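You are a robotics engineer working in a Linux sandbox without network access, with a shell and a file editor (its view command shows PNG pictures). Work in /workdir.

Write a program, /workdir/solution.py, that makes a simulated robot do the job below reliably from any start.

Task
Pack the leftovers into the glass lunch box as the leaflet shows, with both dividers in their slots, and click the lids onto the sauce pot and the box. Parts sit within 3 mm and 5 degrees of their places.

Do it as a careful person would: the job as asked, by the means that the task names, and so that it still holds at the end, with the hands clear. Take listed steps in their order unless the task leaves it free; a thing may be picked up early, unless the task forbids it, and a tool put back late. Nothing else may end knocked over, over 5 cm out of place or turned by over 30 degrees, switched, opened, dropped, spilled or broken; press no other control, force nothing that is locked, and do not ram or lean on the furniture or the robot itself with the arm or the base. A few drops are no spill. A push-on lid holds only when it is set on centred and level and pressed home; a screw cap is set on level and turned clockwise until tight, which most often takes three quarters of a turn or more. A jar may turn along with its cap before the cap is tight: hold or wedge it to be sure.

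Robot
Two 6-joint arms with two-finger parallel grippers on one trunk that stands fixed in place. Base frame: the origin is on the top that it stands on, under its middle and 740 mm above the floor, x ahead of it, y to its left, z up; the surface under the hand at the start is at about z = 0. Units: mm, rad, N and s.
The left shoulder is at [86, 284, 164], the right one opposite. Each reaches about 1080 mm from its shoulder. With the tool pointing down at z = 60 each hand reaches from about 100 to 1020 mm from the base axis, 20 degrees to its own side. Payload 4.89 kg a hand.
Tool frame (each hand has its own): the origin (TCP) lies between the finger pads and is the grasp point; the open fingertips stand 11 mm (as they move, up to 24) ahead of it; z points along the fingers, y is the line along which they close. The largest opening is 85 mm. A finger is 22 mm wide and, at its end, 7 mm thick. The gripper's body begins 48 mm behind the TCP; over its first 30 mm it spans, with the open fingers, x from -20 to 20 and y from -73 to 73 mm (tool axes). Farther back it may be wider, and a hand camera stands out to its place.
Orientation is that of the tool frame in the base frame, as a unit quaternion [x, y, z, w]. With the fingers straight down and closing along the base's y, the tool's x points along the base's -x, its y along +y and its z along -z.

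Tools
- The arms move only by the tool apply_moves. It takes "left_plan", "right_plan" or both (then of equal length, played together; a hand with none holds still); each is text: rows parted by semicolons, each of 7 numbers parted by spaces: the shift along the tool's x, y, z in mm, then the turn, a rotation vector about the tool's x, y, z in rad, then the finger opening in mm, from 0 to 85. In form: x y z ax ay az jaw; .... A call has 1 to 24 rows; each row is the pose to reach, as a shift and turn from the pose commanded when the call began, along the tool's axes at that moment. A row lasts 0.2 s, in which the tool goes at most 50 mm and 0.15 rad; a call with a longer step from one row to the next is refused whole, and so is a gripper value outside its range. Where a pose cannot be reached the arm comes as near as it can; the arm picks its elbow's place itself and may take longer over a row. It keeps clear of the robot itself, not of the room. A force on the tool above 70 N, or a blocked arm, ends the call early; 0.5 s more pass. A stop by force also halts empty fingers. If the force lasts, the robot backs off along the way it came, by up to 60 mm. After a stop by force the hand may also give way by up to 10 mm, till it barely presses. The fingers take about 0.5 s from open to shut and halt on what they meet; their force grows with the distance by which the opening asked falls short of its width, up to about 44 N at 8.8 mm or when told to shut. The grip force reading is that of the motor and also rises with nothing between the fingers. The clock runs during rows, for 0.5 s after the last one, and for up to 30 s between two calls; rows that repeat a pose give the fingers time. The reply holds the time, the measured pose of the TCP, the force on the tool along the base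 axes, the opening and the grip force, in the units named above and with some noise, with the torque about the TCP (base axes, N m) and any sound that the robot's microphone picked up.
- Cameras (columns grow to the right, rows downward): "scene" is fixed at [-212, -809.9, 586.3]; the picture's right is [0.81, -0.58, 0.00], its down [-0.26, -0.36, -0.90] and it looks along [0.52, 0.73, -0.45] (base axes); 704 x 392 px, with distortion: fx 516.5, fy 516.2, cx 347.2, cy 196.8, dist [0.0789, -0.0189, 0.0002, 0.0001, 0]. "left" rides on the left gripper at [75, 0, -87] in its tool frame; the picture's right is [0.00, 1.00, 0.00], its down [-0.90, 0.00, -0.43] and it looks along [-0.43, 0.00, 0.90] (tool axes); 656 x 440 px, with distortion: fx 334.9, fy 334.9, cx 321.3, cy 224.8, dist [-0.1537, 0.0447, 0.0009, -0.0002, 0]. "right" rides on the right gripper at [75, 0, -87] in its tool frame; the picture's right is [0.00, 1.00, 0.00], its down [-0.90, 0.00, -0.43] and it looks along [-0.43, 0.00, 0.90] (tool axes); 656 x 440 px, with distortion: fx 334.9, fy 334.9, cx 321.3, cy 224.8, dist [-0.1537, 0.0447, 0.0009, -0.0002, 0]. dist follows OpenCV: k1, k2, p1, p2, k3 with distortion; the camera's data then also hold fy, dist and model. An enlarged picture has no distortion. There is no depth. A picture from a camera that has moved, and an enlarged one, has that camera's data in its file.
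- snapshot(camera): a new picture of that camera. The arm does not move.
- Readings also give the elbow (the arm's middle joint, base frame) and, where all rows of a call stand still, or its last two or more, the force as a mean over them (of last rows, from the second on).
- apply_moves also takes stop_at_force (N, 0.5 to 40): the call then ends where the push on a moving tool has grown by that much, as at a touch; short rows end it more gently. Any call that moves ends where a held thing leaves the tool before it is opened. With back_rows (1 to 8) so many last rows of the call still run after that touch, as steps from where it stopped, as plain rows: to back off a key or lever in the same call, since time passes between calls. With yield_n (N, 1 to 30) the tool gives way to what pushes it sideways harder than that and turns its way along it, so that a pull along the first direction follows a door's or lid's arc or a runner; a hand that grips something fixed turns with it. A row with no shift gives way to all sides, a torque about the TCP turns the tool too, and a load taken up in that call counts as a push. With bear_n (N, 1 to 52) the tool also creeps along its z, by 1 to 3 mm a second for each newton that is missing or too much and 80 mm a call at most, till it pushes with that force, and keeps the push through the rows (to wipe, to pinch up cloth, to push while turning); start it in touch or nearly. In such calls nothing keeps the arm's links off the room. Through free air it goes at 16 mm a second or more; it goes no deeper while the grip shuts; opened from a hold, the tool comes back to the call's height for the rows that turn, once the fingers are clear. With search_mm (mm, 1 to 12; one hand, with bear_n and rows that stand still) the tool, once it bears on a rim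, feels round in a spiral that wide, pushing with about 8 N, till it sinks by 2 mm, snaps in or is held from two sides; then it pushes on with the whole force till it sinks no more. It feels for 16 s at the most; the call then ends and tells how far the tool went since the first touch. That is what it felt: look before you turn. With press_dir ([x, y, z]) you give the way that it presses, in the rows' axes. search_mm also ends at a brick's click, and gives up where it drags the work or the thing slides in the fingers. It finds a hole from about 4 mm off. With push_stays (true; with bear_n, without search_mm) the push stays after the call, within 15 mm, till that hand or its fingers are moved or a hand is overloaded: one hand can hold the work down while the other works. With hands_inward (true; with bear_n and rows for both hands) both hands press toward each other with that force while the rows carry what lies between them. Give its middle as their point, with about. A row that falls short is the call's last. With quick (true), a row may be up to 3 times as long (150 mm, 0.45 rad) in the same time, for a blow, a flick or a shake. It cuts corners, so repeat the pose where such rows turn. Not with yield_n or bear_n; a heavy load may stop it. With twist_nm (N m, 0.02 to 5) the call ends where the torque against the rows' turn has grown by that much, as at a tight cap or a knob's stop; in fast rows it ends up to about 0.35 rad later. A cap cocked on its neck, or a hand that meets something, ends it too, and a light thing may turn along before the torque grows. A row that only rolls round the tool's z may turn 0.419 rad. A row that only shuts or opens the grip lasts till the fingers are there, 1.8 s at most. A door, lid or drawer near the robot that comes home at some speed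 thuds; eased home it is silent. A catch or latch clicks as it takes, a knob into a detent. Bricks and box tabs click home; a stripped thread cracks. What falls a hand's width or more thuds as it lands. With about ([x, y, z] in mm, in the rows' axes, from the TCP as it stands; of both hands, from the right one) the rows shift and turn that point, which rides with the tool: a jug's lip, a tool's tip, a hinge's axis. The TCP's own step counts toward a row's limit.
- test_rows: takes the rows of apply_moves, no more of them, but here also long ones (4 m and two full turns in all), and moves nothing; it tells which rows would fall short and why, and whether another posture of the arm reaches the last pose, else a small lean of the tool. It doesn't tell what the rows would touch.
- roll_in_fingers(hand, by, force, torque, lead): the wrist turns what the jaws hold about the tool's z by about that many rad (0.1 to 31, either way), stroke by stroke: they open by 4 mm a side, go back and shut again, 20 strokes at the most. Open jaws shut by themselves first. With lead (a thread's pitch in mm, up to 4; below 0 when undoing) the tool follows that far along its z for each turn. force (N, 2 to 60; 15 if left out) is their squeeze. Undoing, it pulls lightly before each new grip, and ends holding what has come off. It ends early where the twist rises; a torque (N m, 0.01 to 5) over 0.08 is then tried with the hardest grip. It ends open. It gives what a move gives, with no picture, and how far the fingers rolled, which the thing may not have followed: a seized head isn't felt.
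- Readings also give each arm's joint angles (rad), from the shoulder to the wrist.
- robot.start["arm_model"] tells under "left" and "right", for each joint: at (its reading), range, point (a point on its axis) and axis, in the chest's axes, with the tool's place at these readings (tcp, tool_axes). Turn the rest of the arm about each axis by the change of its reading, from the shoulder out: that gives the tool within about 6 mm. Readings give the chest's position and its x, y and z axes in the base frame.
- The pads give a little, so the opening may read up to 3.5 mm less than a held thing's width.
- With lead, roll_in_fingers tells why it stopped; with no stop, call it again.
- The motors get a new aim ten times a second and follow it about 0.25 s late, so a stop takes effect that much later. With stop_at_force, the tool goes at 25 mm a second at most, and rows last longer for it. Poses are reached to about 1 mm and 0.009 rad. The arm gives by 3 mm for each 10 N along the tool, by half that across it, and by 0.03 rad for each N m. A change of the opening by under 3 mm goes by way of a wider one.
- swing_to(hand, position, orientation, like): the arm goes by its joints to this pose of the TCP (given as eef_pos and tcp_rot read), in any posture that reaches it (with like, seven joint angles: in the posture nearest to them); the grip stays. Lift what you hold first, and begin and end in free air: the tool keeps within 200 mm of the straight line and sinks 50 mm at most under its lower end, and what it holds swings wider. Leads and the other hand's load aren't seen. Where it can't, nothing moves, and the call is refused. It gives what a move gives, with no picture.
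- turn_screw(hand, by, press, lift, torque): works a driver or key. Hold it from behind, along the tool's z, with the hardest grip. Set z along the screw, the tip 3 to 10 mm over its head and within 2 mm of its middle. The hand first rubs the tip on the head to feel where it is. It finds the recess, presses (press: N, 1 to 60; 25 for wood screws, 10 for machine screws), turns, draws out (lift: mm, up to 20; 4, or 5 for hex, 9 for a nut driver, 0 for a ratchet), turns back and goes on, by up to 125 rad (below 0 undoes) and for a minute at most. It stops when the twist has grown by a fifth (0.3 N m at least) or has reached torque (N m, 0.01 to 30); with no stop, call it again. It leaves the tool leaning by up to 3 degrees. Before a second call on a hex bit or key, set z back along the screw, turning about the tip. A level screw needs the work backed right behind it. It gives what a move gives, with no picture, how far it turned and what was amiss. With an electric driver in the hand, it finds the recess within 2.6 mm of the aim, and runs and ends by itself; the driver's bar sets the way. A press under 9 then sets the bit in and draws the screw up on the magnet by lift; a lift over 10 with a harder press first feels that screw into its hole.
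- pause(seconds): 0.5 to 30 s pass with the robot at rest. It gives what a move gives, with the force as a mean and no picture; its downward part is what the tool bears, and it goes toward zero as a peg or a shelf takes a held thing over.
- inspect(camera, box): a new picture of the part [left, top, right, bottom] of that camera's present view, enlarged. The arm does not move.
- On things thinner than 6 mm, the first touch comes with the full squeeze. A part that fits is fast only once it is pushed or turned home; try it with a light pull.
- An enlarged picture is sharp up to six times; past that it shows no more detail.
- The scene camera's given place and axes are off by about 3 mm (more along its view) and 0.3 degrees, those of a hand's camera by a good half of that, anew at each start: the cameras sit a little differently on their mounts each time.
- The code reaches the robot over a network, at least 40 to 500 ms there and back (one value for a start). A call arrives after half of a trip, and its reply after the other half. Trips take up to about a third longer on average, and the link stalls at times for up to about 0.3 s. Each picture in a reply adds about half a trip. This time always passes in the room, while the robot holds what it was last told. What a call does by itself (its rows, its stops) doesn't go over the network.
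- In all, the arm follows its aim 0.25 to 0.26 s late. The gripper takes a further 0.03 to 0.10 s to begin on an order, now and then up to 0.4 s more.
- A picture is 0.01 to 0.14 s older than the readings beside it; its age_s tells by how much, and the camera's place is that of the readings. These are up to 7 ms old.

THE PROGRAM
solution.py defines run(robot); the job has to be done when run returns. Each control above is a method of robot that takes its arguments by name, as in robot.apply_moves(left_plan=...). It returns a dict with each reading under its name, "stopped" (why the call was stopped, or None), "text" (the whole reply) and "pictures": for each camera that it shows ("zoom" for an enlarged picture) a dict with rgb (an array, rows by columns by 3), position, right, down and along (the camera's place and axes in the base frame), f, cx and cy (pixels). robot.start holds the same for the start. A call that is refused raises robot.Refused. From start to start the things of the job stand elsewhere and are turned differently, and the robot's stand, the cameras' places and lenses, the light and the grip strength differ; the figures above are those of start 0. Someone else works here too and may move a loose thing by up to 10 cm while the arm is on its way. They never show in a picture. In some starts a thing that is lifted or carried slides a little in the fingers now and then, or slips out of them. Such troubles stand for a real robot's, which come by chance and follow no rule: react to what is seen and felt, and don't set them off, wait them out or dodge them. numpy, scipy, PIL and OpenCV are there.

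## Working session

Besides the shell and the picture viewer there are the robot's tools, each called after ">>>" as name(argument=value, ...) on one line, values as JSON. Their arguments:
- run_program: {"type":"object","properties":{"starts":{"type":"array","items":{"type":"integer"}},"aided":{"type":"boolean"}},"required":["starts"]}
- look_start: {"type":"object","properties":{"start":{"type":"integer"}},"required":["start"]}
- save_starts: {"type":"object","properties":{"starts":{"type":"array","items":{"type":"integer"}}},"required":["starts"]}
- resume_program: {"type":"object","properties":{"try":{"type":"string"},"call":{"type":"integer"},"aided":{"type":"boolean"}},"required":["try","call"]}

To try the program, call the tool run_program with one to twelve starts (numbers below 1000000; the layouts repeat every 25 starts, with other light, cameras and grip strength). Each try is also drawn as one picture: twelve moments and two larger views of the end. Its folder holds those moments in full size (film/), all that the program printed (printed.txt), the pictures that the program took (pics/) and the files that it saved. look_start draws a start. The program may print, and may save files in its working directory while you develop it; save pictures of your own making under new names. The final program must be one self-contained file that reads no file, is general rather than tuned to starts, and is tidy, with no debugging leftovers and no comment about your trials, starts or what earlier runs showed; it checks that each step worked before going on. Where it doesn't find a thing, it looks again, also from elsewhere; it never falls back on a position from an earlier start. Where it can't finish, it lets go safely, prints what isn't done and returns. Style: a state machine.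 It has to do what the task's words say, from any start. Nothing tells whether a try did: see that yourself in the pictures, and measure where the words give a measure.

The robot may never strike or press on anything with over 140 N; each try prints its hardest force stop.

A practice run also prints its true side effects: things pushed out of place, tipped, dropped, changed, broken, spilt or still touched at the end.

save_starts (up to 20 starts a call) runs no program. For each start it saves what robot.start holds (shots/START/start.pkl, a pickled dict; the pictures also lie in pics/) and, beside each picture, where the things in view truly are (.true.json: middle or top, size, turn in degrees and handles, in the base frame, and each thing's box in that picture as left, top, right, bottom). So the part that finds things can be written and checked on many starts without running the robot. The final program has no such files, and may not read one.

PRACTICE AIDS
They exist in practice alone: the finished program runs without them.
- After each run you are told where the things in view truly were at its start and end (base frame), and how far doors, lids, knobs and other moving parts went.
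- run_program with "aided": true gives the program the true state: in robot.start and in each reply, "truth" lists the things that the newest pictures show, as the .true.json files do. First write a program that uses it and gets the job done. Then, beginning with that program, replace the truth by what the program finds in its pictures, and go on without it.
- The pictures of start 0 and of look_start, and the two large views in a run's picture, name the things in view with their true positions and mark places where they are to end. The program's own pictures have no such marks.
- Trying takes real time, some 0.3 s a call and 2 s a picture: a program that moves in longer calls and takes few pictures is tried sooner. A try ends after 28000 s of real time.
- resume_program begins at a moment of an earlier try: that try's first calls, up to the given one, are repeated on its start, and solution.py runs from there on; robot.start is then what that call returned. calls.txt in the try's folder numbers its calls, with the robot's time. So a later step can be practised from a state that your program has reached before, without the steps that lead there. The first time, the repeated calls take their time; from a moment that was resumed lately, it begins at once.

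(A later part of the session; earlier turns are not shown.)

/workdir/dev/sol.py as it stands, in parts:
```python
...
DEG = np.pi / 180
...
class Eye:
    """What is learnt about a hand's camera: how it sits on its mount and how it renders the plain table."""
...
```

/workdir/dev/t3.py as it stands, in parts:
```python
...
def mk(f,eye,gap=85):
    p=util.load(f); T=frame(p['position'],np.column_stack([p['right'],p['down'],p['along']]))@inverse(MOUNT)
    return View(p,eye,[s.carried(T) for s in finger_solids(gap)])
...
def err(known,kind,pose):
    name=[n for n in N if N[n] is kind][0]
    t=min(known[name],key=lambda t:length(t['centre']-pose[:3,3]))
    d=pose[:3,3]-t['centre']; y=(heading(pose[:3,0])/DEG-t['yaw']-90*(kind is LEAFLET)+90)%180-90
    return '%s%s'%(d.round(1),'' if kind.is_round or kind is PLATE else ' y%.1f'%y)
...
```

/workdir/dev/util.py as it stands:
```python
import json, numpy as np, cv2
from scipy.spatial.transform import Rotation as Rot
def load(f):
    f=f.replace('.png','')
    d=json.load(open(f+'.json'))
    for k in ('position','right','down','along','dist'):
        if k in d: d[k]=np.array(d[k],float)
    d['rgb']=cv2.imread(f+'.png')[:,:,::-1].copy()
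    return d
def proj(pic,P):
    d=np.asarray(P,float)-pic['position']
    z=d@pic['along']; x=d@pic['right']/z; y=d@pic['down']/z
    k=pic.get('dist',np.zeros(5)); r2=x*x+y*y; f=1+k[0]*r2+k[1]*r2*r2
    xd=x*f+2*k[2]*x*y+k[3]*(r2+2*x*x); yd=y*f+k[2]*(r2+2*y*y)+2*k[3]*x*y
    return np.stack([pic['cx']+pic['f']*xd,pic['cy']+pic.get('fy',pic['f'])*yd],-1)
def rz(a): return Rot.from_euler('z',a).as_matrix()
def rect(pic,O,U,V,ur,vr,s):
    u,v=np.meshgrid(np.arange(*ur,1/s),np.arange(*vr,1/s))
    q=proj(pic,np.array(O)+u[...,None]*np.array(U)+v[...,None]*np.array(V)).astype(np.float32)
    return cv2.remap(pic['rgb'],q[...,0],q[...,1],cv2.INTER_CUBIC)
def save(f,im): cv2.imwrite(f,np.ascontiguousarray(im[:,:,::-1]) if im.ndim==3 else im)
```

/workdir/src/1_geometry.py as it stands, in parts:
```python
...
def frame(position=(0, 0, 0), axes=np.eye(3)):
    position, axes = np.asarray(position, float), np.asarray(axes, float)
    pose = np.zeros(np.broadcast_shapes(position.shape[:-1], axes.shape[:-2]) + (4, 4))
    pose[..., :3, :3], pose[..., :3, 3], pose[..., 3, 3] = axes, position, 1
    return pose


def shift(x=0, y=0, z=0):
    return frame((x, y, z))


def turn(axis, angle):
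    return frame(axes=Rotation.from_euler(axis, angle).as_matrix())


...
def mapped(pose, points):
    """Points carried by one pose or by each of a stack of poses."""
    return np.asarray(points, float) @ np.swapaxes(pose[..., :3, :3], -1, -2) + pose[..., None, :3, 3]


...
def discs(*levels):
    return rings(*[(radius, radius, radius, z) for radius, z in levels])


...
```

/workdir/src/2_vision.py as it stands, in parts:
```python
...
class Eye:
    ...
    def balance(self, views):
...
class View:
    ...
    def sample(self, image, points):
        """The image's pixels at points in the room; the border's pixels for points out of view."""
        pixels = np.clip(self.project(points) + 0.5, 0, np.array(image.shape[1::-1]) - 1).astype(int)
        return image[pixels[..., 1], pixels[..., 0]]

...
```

```bash
cd /workdir && sed -i "s/    t=min(known\[name\]/    if name not in known: return '?'\n    t=min(known[name]/" dev/t3.py && python3 dev/t3.py 2 2 3 | grep -E "cand (sauce|meat|pot)"; cat > dev/t4.py <<'E'
from t3 import *
PAL=np.array([(200,200,200),(40,40,40),(150,220,220),(0,140,110),(255,0,0),(255,220,0),(130,70,20)],np.uint8)
ims=[]
for st in (2,3):
    d=f'runs/012_start{st}'; known=json.load(open(d+'/known.json')); print([t['centre'] for n in('meatball','sauce pot') for t in known[n]])
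    fs=sorted(f for f in glob.glob(d+'/pics/*.png') if '/000' not in f)[:8]
    eyes=[Eye(),Eye()]; views=[mk(f,eyes[i//4]) for i,f in enumerate(fs)]
    eyes[0].balance(views[:4]); eyes[1].balance(views[4:])
    ims.append(np.hstack([x for v in (views[1],views[5]) for x in ((v.rgb*(0.6+0.4*v.clear[...,None])+(1-v.clear[...,None])*(0,0,60)).astype(np.uint8),PAL[v.colours]*v.clear[...,None])]))
util.save('pics/a.png',cv2.resize(np.vstack(ims),None,fx=0.66,fy=0.66,interpolation=cv2.INTER_AREA))
E
cd /workdir && PYTHONPATH=dev python3 dev/t4.py
```

```text
   cand pot lid [426.  62.   6.] 8.37 1.19
   cand pot lid [ 197. -106.    6.] 1.77 4.25
   cand sauce pot [204. -96.  18.] 4.12 2.91
   cand meatball [435. 180.  18.] 7.78 0.35
   cand meatball [293. 371.  21.] 6.21 0.43
   cand meatball [423. 515.  15.] 3.59 0.06
   cand meatball [-73. -42.  22.] 1.09 0.18
   cand meatball [-70. -92.  16.] 0.5 0.98
   cand meatball [293. 371.  22.] 6.24 0.45
   cand meatball [422. 515.  15.] 3.6 0.05
   cand meatball [-71. -42.  25.] 1.07 0.18
   cand meatball [-69. -91.  18.] 0.54 0.94
   cand meatball [423. 516.  15.] 3.62 0.06
   cand meatball [-71. -43.  24.] 1.08 0.19
   cand meatball [-73. -94.  15.] 0.51 1.01
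   cand pot lid [343. -24.   6.] 9.99 1.07
   cand pot lid [ 201. -198.    6.] 1.48 4.7
   cand sauce pot [ 210. -186.   18.] 2.91 4.2
   cand meatball [432. 100.  14.] 6.69 0.05
   cand meatball [515. 321.  15.] 5.66 0.01
   cand meatball [453. 321.  14.] 5.14 0.09
   cand meatball [ 333. -543.   25.] 5.3 0.0
   cand meatball [ 604. -529.   15.] 4.49 0.01
   cand meatball [515. 321.  14.] 5.67 0.01
   cand meatball [452. 321.  14.] 5.11 0.1
   cand meatball [ 323. -542.   23.] 5.3 0.0
   cand meatball [ 605. -528.   15.] 4.49 0.02
   cand meatball [ 419. -559.   30.] 4.07 0.0
   cand meatball [453. 321.  14.] 5.14 0.09
   cand meatball [ 321. -542.   23.] 5.29 0.0
   cand meatball [ 604. -528.   15.] 4.49 0.02
   cand meatball [ 421. -560.   28.] 4.06 0.0
   cand meatball [ 419. -554.   30.] 4.06 0.0Traceback (most recent call last):
  File "/workdir/dev/t4.py", line 1, in <module>
    from t3 import *
  File "/workdir/dev/t3.py", line 2, in <module>
    import util, sol as S
  File "/workdir/dev/util.py", line 1, in <module>
    import json, numpy as np, cv2
ModuleNotFoundError: No module named 'cv2'
```

View /workdir/pics/a.png

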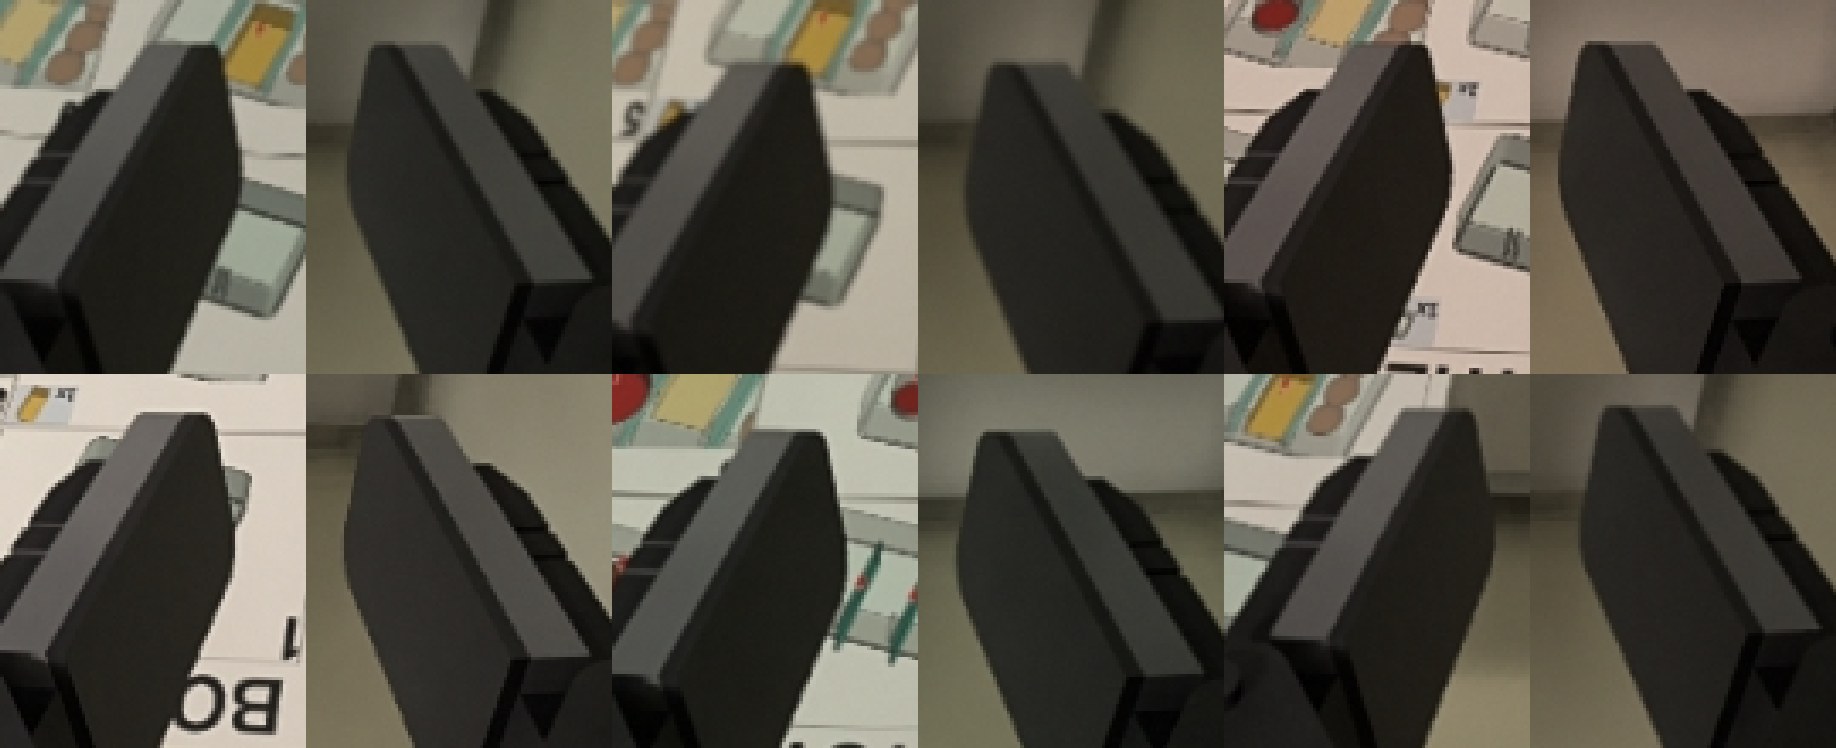

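```bash
cd /workdir && python3 dev/t4.py
```

```text
[[434.0, 183.0, 16.0], [293.0, 373.0, 21.0], [424.0, 517.0, 16.0], [205.0, -91.0, 18.0]]
[[515.0, 325.0, 16.0], [453.0, 325.0, 16.0], [433.0, 103.0, 16.0], [213.0, -180.0, 18.0]]
```

View /workdir/pics/a.png

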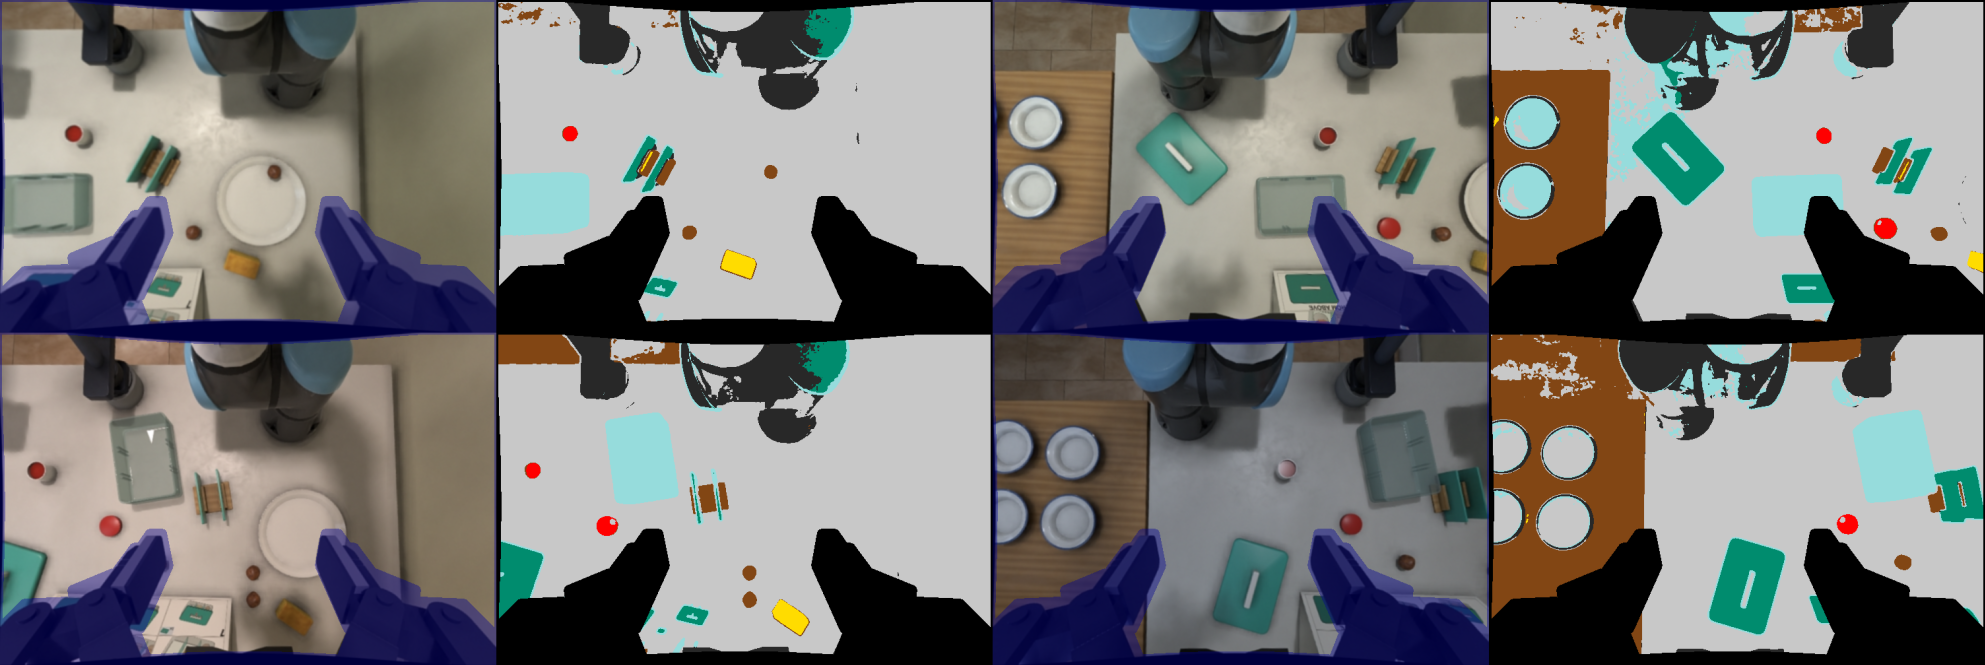

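```bash
cd /workdir && cat > dev/t5.py <<'E'
from t3 import *
import collections
H=collections.defaultdict(list)
for st in (0,2,3,4,5,6,7,8,9,10,11,12):
    d=f'runs/012_start{st}'; known=json.load(open(d+'/known.json'))
    fs=sorted(f for f in glob.glob(d+'/pics/*.png') if '/000' not in f)[:8]
    eyes=[Eye(),Eye()]; views=[mk(f,eyes[i//4]) for i,f in enumerate(fs)]
    eyes[0].balance(views[:4]); eyes[1].balance(views[4:])
    for n,r,dz,off in (('meatball',10,0,0),('sauce pot',12,13,0),('sauce pot lid',18,4,0),('cornbread',14,0,0),('lunch box lid',14,-5,40),('drying block',8,-6,0),('glass lunch box',40,0,0)):
      for t in known.get(n,[]):
        P=mapped(frame(t['centre'])@turn('z',t['yaw']*DEG)@shift(0,off,dz),discs((r,0),(r*.6,0),(r*.3,0)))
        for v in views:
            if v.sample(v.clear,P).all():
                c=v.sample(v.rgb,P)/v.eye.cast
                H[n].append(np.c_[np.arctan2(c[:,1]-c[:,2],c[:,0]-c[:,1])/DEG, np.ptp(c,axis=1)/(c.max(1)+4), c.max(1)/np.percentile(v.rgb[...,1][v.clear>0],80)])
for n,h in H.items():
    a=np.concatenate(h); m=np.array([np.median(x,0) for x in h]); a[:,0]=(a[:,0]+90)%360-90; m[:,0]=(m[:,0]+90)%360-90
    print(n,len(h)); q=[1,5,25,50,75,95,99]
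    print('  hue',np.percentile(a[:,0],q).round(),' per view',np.percentile(m[:,0],[0,3,97,100]).round())
    print('  sat',np.percentile(a[:,1],q).round(2),np.percentile(m[:,1],[0,3,97,100]).round(2),' val',np.percentile(a[:,2],q).round(2))
# zoom vs plain pixel convention
for a,b in (('016_right','017_zoom'),('022_right','023_zoom'),('029_right','030_zoom'),('003_right','004_zoom'),('003_right','005_zoom')):
    A=util.load('runs/005_start1/pics/'+a); B=util.load('runs/005_start1/pics/'+b)
    u,v=np.meshgrid(np.arange(B['rgb'].shape[1]),np.arange(B['rgb'].shape[0]))
    P=B['position']+300*(B['along']+((u-B['cx'])/B['f'])[...,None]*B['right']+((v-B['cy'])/B['f'])[...,None]*B['down'])
    q=util.proj(A,P).astype(np.float32); W=cv2.remap(A['rgb'][...,1].astype(np.float32),q,None,cv2.INTER_CUBIC)
    M=np.eye(2,3,dtype=np.float32); _,M=cv2.findTransformECC(W,cv2.GaussianBlur(B['rgb'][...,1].astype(np.float32),(0,0),3),M,cv2.MOTION_TRANSLATION)
    print(a,'zoom',round(B['f']/A['f'],2),M[:,2].round(2))
E
python3 dev/t5.py
```

```text
meatball 200
  hue [19. 21. 25. 27. 29. 32. 35.]  per view [23. 24. 32. 33.]
  sat [0.3  0.35 0.43 0.48 0.52 0.56 0.58] [0.32 0.42 0.53 0.56]  val [0.27 0.33 0.44 0.49 0.54 0.62 0.67]
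sauce pot 55
  hue [-34.  -4.   1.   4.   5.   7.   8.]  per view [-27.  -5.   7.   8.]
  sat [0.05 0.2  0.52 0.67 0.76 0.81 0.84] [0.06 0.18 0.83 0.84]  val [0.61 0.67 0.73 0.76 0.8  1.08 1.29]
sauce pot lid 76
  hue [-4. -2. -0.  1.  2.  3.  4.]  per view [-3. -2.  3.  3.]
  sat [0.37 0.44 0.56 0.62 0.68 0.73 0.74] [0.5  0.54 0.72 0.72]  val [0.76 0.81 0.88 0.91 0.95 1.03 1.1 ]
cornbread 54
  hue [52. 53. 55. 56. 58. 64. 70.]  per view [54. 54. 58. 59.]
  sat [0.58 0.61 0.64 0.65 0.67 0.71 0.73] [0.63 0.63 0.71 0.72]  val [0.45 0.49 0.8  0.9  0.97 1.03 1.06]
lunch box lid 65
  hue [173. 174. 175. 176. 178. 179. 179.]  per view [173. 174. 179. 179.]
  sat [0.27 0.34 0.48 0.5  0.51 0.52 0.53] [0.28 0.32 0.52 0.53]  val [0.62 0.72 0.82 0.85 0.89 0.94 1.04]
drying block 57
  hue [ 47.  49.  51.  56. 171. 173. 174.]  per view [ 48.  49. 173. 174.]
  sat [0.17 0.22 0.37 0.39 0.46 0.5  0.51] [0.32 0.36 0.49 0.5 ]  val [0.39 0.48 0.58 0.63 0.69 0.76 0.8 ]
glass lunch box 65
  hue [154. 159. 172. 175. 179. 185. 190.]  per view [156. 157. 185. 206.]
  sat [0.06 0.06 0.07 0.07 0.08 0.09 0.11] [0.07 0.07 0.09 0.09]  val [0.78 0.8  0.84 0.86 0.88 0.9  0.95]
016_right zoom 4.77 [0.55 2.5 ]
022_right zoom 4.77 [1.24 1.75]
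029_right zoom 4.84 [2.23 1.62]
003_right zoom 3.72 [1.61 1.43]
003_right zoom 4.04 [1.92 1.73]
```

```bash
cd /workdir && cat > dev/t6.py <<'E'
import sys,glob,json; sys.path.insert(0,'dev')
from util import *
ims=[]
for st in range(15):
    p=load(glob.glob(f'shots/{st}/pics/*scene.png')[0]); print(st,p['position'],end=';')
    if abs(p['position'][1])>500 and len(ims)<3:
        im=rect(p,(0,0,0),(1,0,0),(0,0,-1),(-300,200),(-500,50),1).copy()
        for u in range(-300,201,50): cv2.line(im,(300+u,490),(300+u,510),(255,0,0)); cv2.putText(im,str(u),(290+u,530),0,.35,(255,0,0))
        for v in range(0,500,50): cv2.line(im,(295,500-v),(305,500-v),(255,0,0))
        ims.append(im)
fs=sorted(glob.glob('runs/012_start4/pics/*.png'))
im=rect(load(fs[4]),(0,0,0),(1,0,0),(0,0,-1),(-300,200),(-500,50),1).copy(); ims.append(im)
save('pics/a.png',np.hstack(ims))
E
python3 dev/t6.py; python3 - <<'E'
import json,glob
for f in sorted(glob.glob('/workdir/runs/00[4-9]*/printed.txt')):
    for l in open(f):
        if 'would' in l or 'leant' in l: print(f[-25:],l[:700])
E
```

```text
0 [-212.  -809.9  586.3];1 [  21.5 -127.6 1155.9];2 [  25.6  132.4 1170.4];3 [ -47.5   32.8 1132.5];4 [ -12.7  -16.5 1122.5];5 [  56.6 -702.3  540.9];6 [-145.  -866.5  555. ];7 [  44.4 -135.  1154.6];8 [ -84.2 -819.5  433. ];9 [ -226.1 -1146.4   733. ];10 [  43.1 -900.9  359. ];11 [   9.  -795.2  515.7];12 [  38.1 -993.1  390.9];13 [ -237.7 -1172.1   659.9];14 [ -66.5 -652.5  461.6];ns/006_start1/printed.txt left hand would fall short: row 1, 2, 3 (row 1: the arm would meet the robot's body; short by 20.0 mm and 0.0 rad; no clear posture reaches the last pose from here; it does with the tool turned by [0.367, 0.367, 0.0] rad about the base axes)

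ns/008_start1/printed.txt [499. 537. 130.] left t 123.9 got [494.6, 518.1, 128.8] F [0.0, 0.4, 0.3] T [-0.01, 0.01, 0.0] gap 50.4 0.2 stop stopped in row 13 (left hand): the arm was blocked (forearm on somethi ['the left forearm leant on something, up to 42 N', 'hardest press of base, trunk or arm so far: 35 N', 'stops so far: 1']

ns/008_start1/printed.txt [499.8 533.5  35.9] left t 133.9 got [499.7, 533.5, 35.9] F [0.8, -0.5, 0.1] T [0.02, 0.02, 0.0] gap 32.5 8.6 stop None ['the left forearm leant on something, up to 13 N', 'hardest press of base, trunk or arm so far: 71 N', 'stops so far: 7']

ns/008_start1/printed.txt [499. 537. 130.] left t 135.5 got [497.2, 531.4, 74.2] F [0.7, -0.2, -0.2] T [-0.01, 0.04, 0.0] gap 32.5 9.0 stop stopped in row 5 (left hand): the arm was blocked; the commanded pose  ['the left forearm leant on something, up to 36 N', 'hardest press of base, trunk or arm so far: 71 N', 'stops so far: 8']

ns/008_start1/printed.txt [323.1  22.9 130. ] left t 139.9 got [324.4, 23.9, 128.5] F [1.1, -0.5, 0.0] T [0.0, -0.03, -0.02] gap 32.5 8.6 stop None ['the left forearm leant on something, up to 5 N', 'hardest press of base, trunk or arm so far: 71 N', 'stops so far: 8']
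```

View /workdir/pics/a.png

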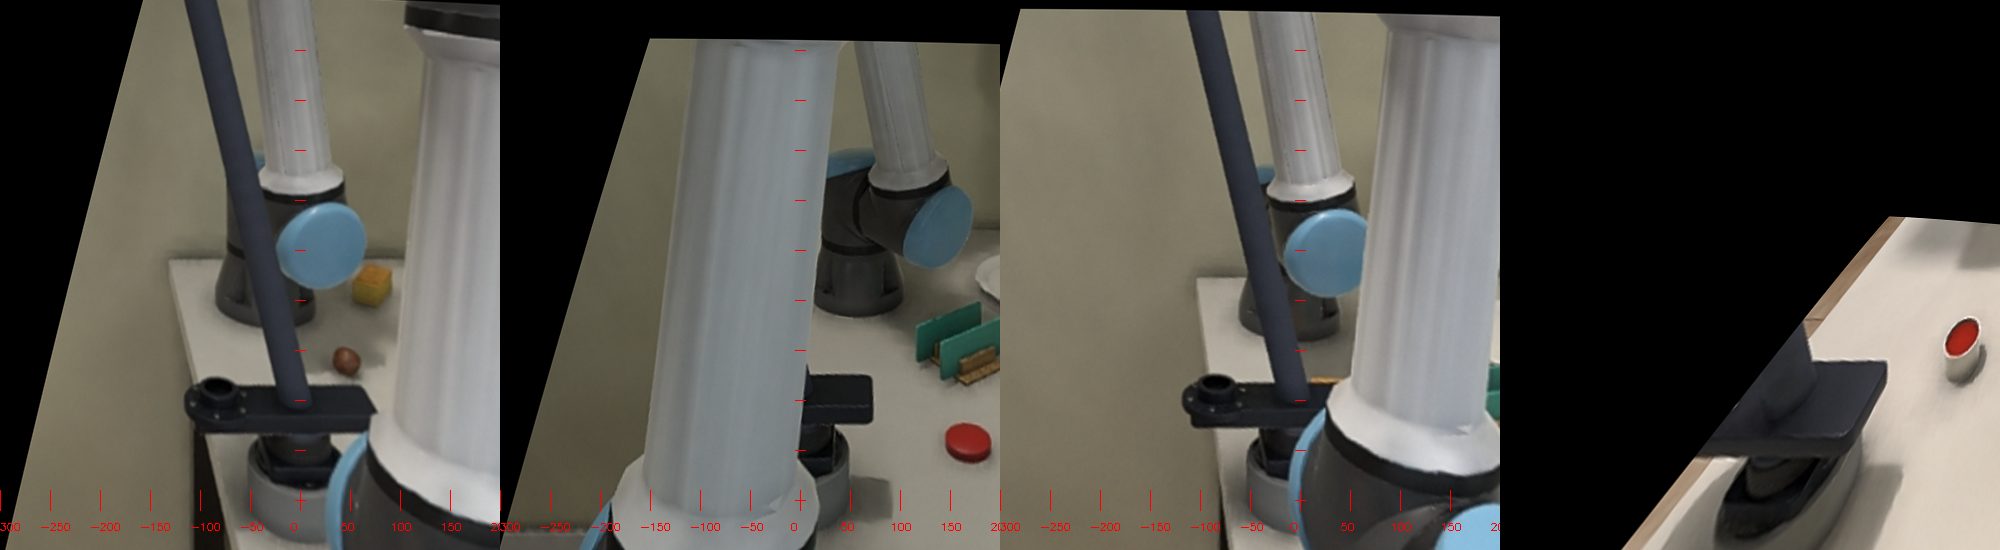

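```bash
cd /workdir && sed -n '/^def run/,$p' runs/011_start1/solution.py | cut -c1-230; cut -c1-210 runs/011_start1/printed.txt | head -24
```

```text
def run(robot):
    g = Rig(robot); h='left'
    def ball(): 
        t=min(g.truth('meatball'),key=lambda t:np.linalg.norm(np.array(t['centre'][:2])-g.p(h)[:2])); return t
    c=np.array([441,453,21.]); R=down(0)
    g.go(h,[*c[:2],130],R,50)
    g.fine(h,c+[0,0,22.7-6],R)
    g.go(h,jaw=28,hold=2)
    g.go(h,[*c[:2],80],R,step=15)
    c=np.array([400,200,16.])
    g.go(h,[*c[:2],80],R)
    g.go(h,[*c[:2],25],R,step=4,stop_at_force=3)
    g.go(h,jaw=45,hold=2)
    robot.snapshot(camera='left'); g.go(h)
    for a,dz in ((0,-6),(-15,-6),(-30,-6),(-45,-6),(-60,-6),(-75,-6),(-90,-6),(-105,-6),(0,-12),(0,-2),(0,0),(0,2),(0,4),(0,7)):
        t=ball(); c=np.array(t['centre']); R=down(rad(a))
        g.fine(h,c+[0,0,22.7+dz],R)
        g.go(h,jaw=27,hold=2); t=ball()
        print(a,round(g.p(h)[2]-38.7,1),g.last['left_finger_gap'],g.last['left_grasp_force'],t['centre'],t['yaw']-a,t['tilt'])
        g.go(h,jaw=45,hold=1)
    R=down(0)
    for d,f in (([6,0,0],1),([0,6,0],1),([-6,-6,0],2)):
        t=ball(); c=np.array(t['centre'])
        g.go(h,[*c[:2],75],R); g.fine(h,[*c[:2],68],R,0)
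        g.go(h,[*c[:2],45],R,step=1,stop_at_force=2); t=ball(); print(t['centre'],t['yaw'],t['tilt'])
        g.go(h,g.p(h)+d,R,step=1,bear_n=f); g.show(h); t=ball(); print(d,t['centre'],t['yaw'],t['tilt'])
        g.go(h,g.p(h)+[0,0,15],R,step=5,hold=3); t=ball(); print(t['centre'],t['yaw'],t['tilt'])
[400. 200.  25.] left t 79.2 got [400.1, 200.0, 32.3] F [0.3, 1.1, 0.0] T [0.0, -0.01, 0.01] gap 33.4 9.2 stop stopped in row 14 (left hand): the force on the tool changed by as muc []
0 -6.4 33.5 12.3 [401.0, 199.0, 16.0] -13.0 2
-15 -5.4 32.2 10.1 [401.0, 199.0, 16.0] 2.0 1
-30 -6.0 33.6 12.7 [401.0, 199.0, 16.0] 17.0 2
-45 -5.8 32.8 9.6 [401.0, 200.0, 16.0] 32.0 1
-60 -5.5 33.9 11.9 [400.0, 200.0, 16.0] 47.0 3
-75 -6.7 33.3 12.3 [399.0, 200.0, 16.0] 62.0 2
-90 -6.0 32.8 10.7 [399.0, 199.0, 16.0] 77.0 2
-105 -6.4 33.7 11.5 [399.0, 199.0, 16.0] 92.0 2
0 -12.2 33.8 12.6 [400.0, 199.0, 16.0] -13.0 2
0 -2.3 33.8 12.3 [400.0, 200.0, 16.0] -13.0 2
0 -0.6 33.4 12.0 [400.0, 201.0, 16.0] -13.0 2
0 1.7 31.9 7.8 [400.0, 202.0, 16.0] -13.0 0
0 4.1 30.4 5.6 [400.0, 202.0, 16.0] -13.0 0
0 6.5 29.0 3.4 [399.0, 202.0, 16.0] -13.0 0
[399. 202.  45.] left t 179.1 got [398.9, 201.5, 55.9] F [0.8, -0.1, 0.4] T [-0.02, -0.02, 0.01] gap 0.3 16.0 stop stopped in row 17 (left hand): the force on the tool changed by as muc []
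[399.0, 202.0, 16.0] -13.0 0
 left t 181.2 got [404.3, 201.4, 56.8] F [-1.0, 0.3, 2.1] T [0.01, 0.01, 0.01] gap 0.3 11.1 stop None []
[6, 0, 0] [402.0, 202.0, 17.0] -13.0 8
[399.0, 202.0, 16.0] -13.0 0
[399. 202.  45.] left t 191.0 got [399.1, 202.1, 55.9] F [0.6, -0.7, 0.6] T [-0.01, -0.02, 0.0] gap 0.3 16.5 stop stopped in row 14 (left hand): the force on the tool changed by as muc []
[399.0, 202.0, 16.0] -13.0 0
 left t 192.9 got [398.8, 208.1, 56.1] F [0.3, -1.0, -0.9] T [0.01, 0.02, 0.03] gap 0.3 15.9 stop None []
[0, 6, 0] [399.0, 202.0, 16.0] -13.0 0
```

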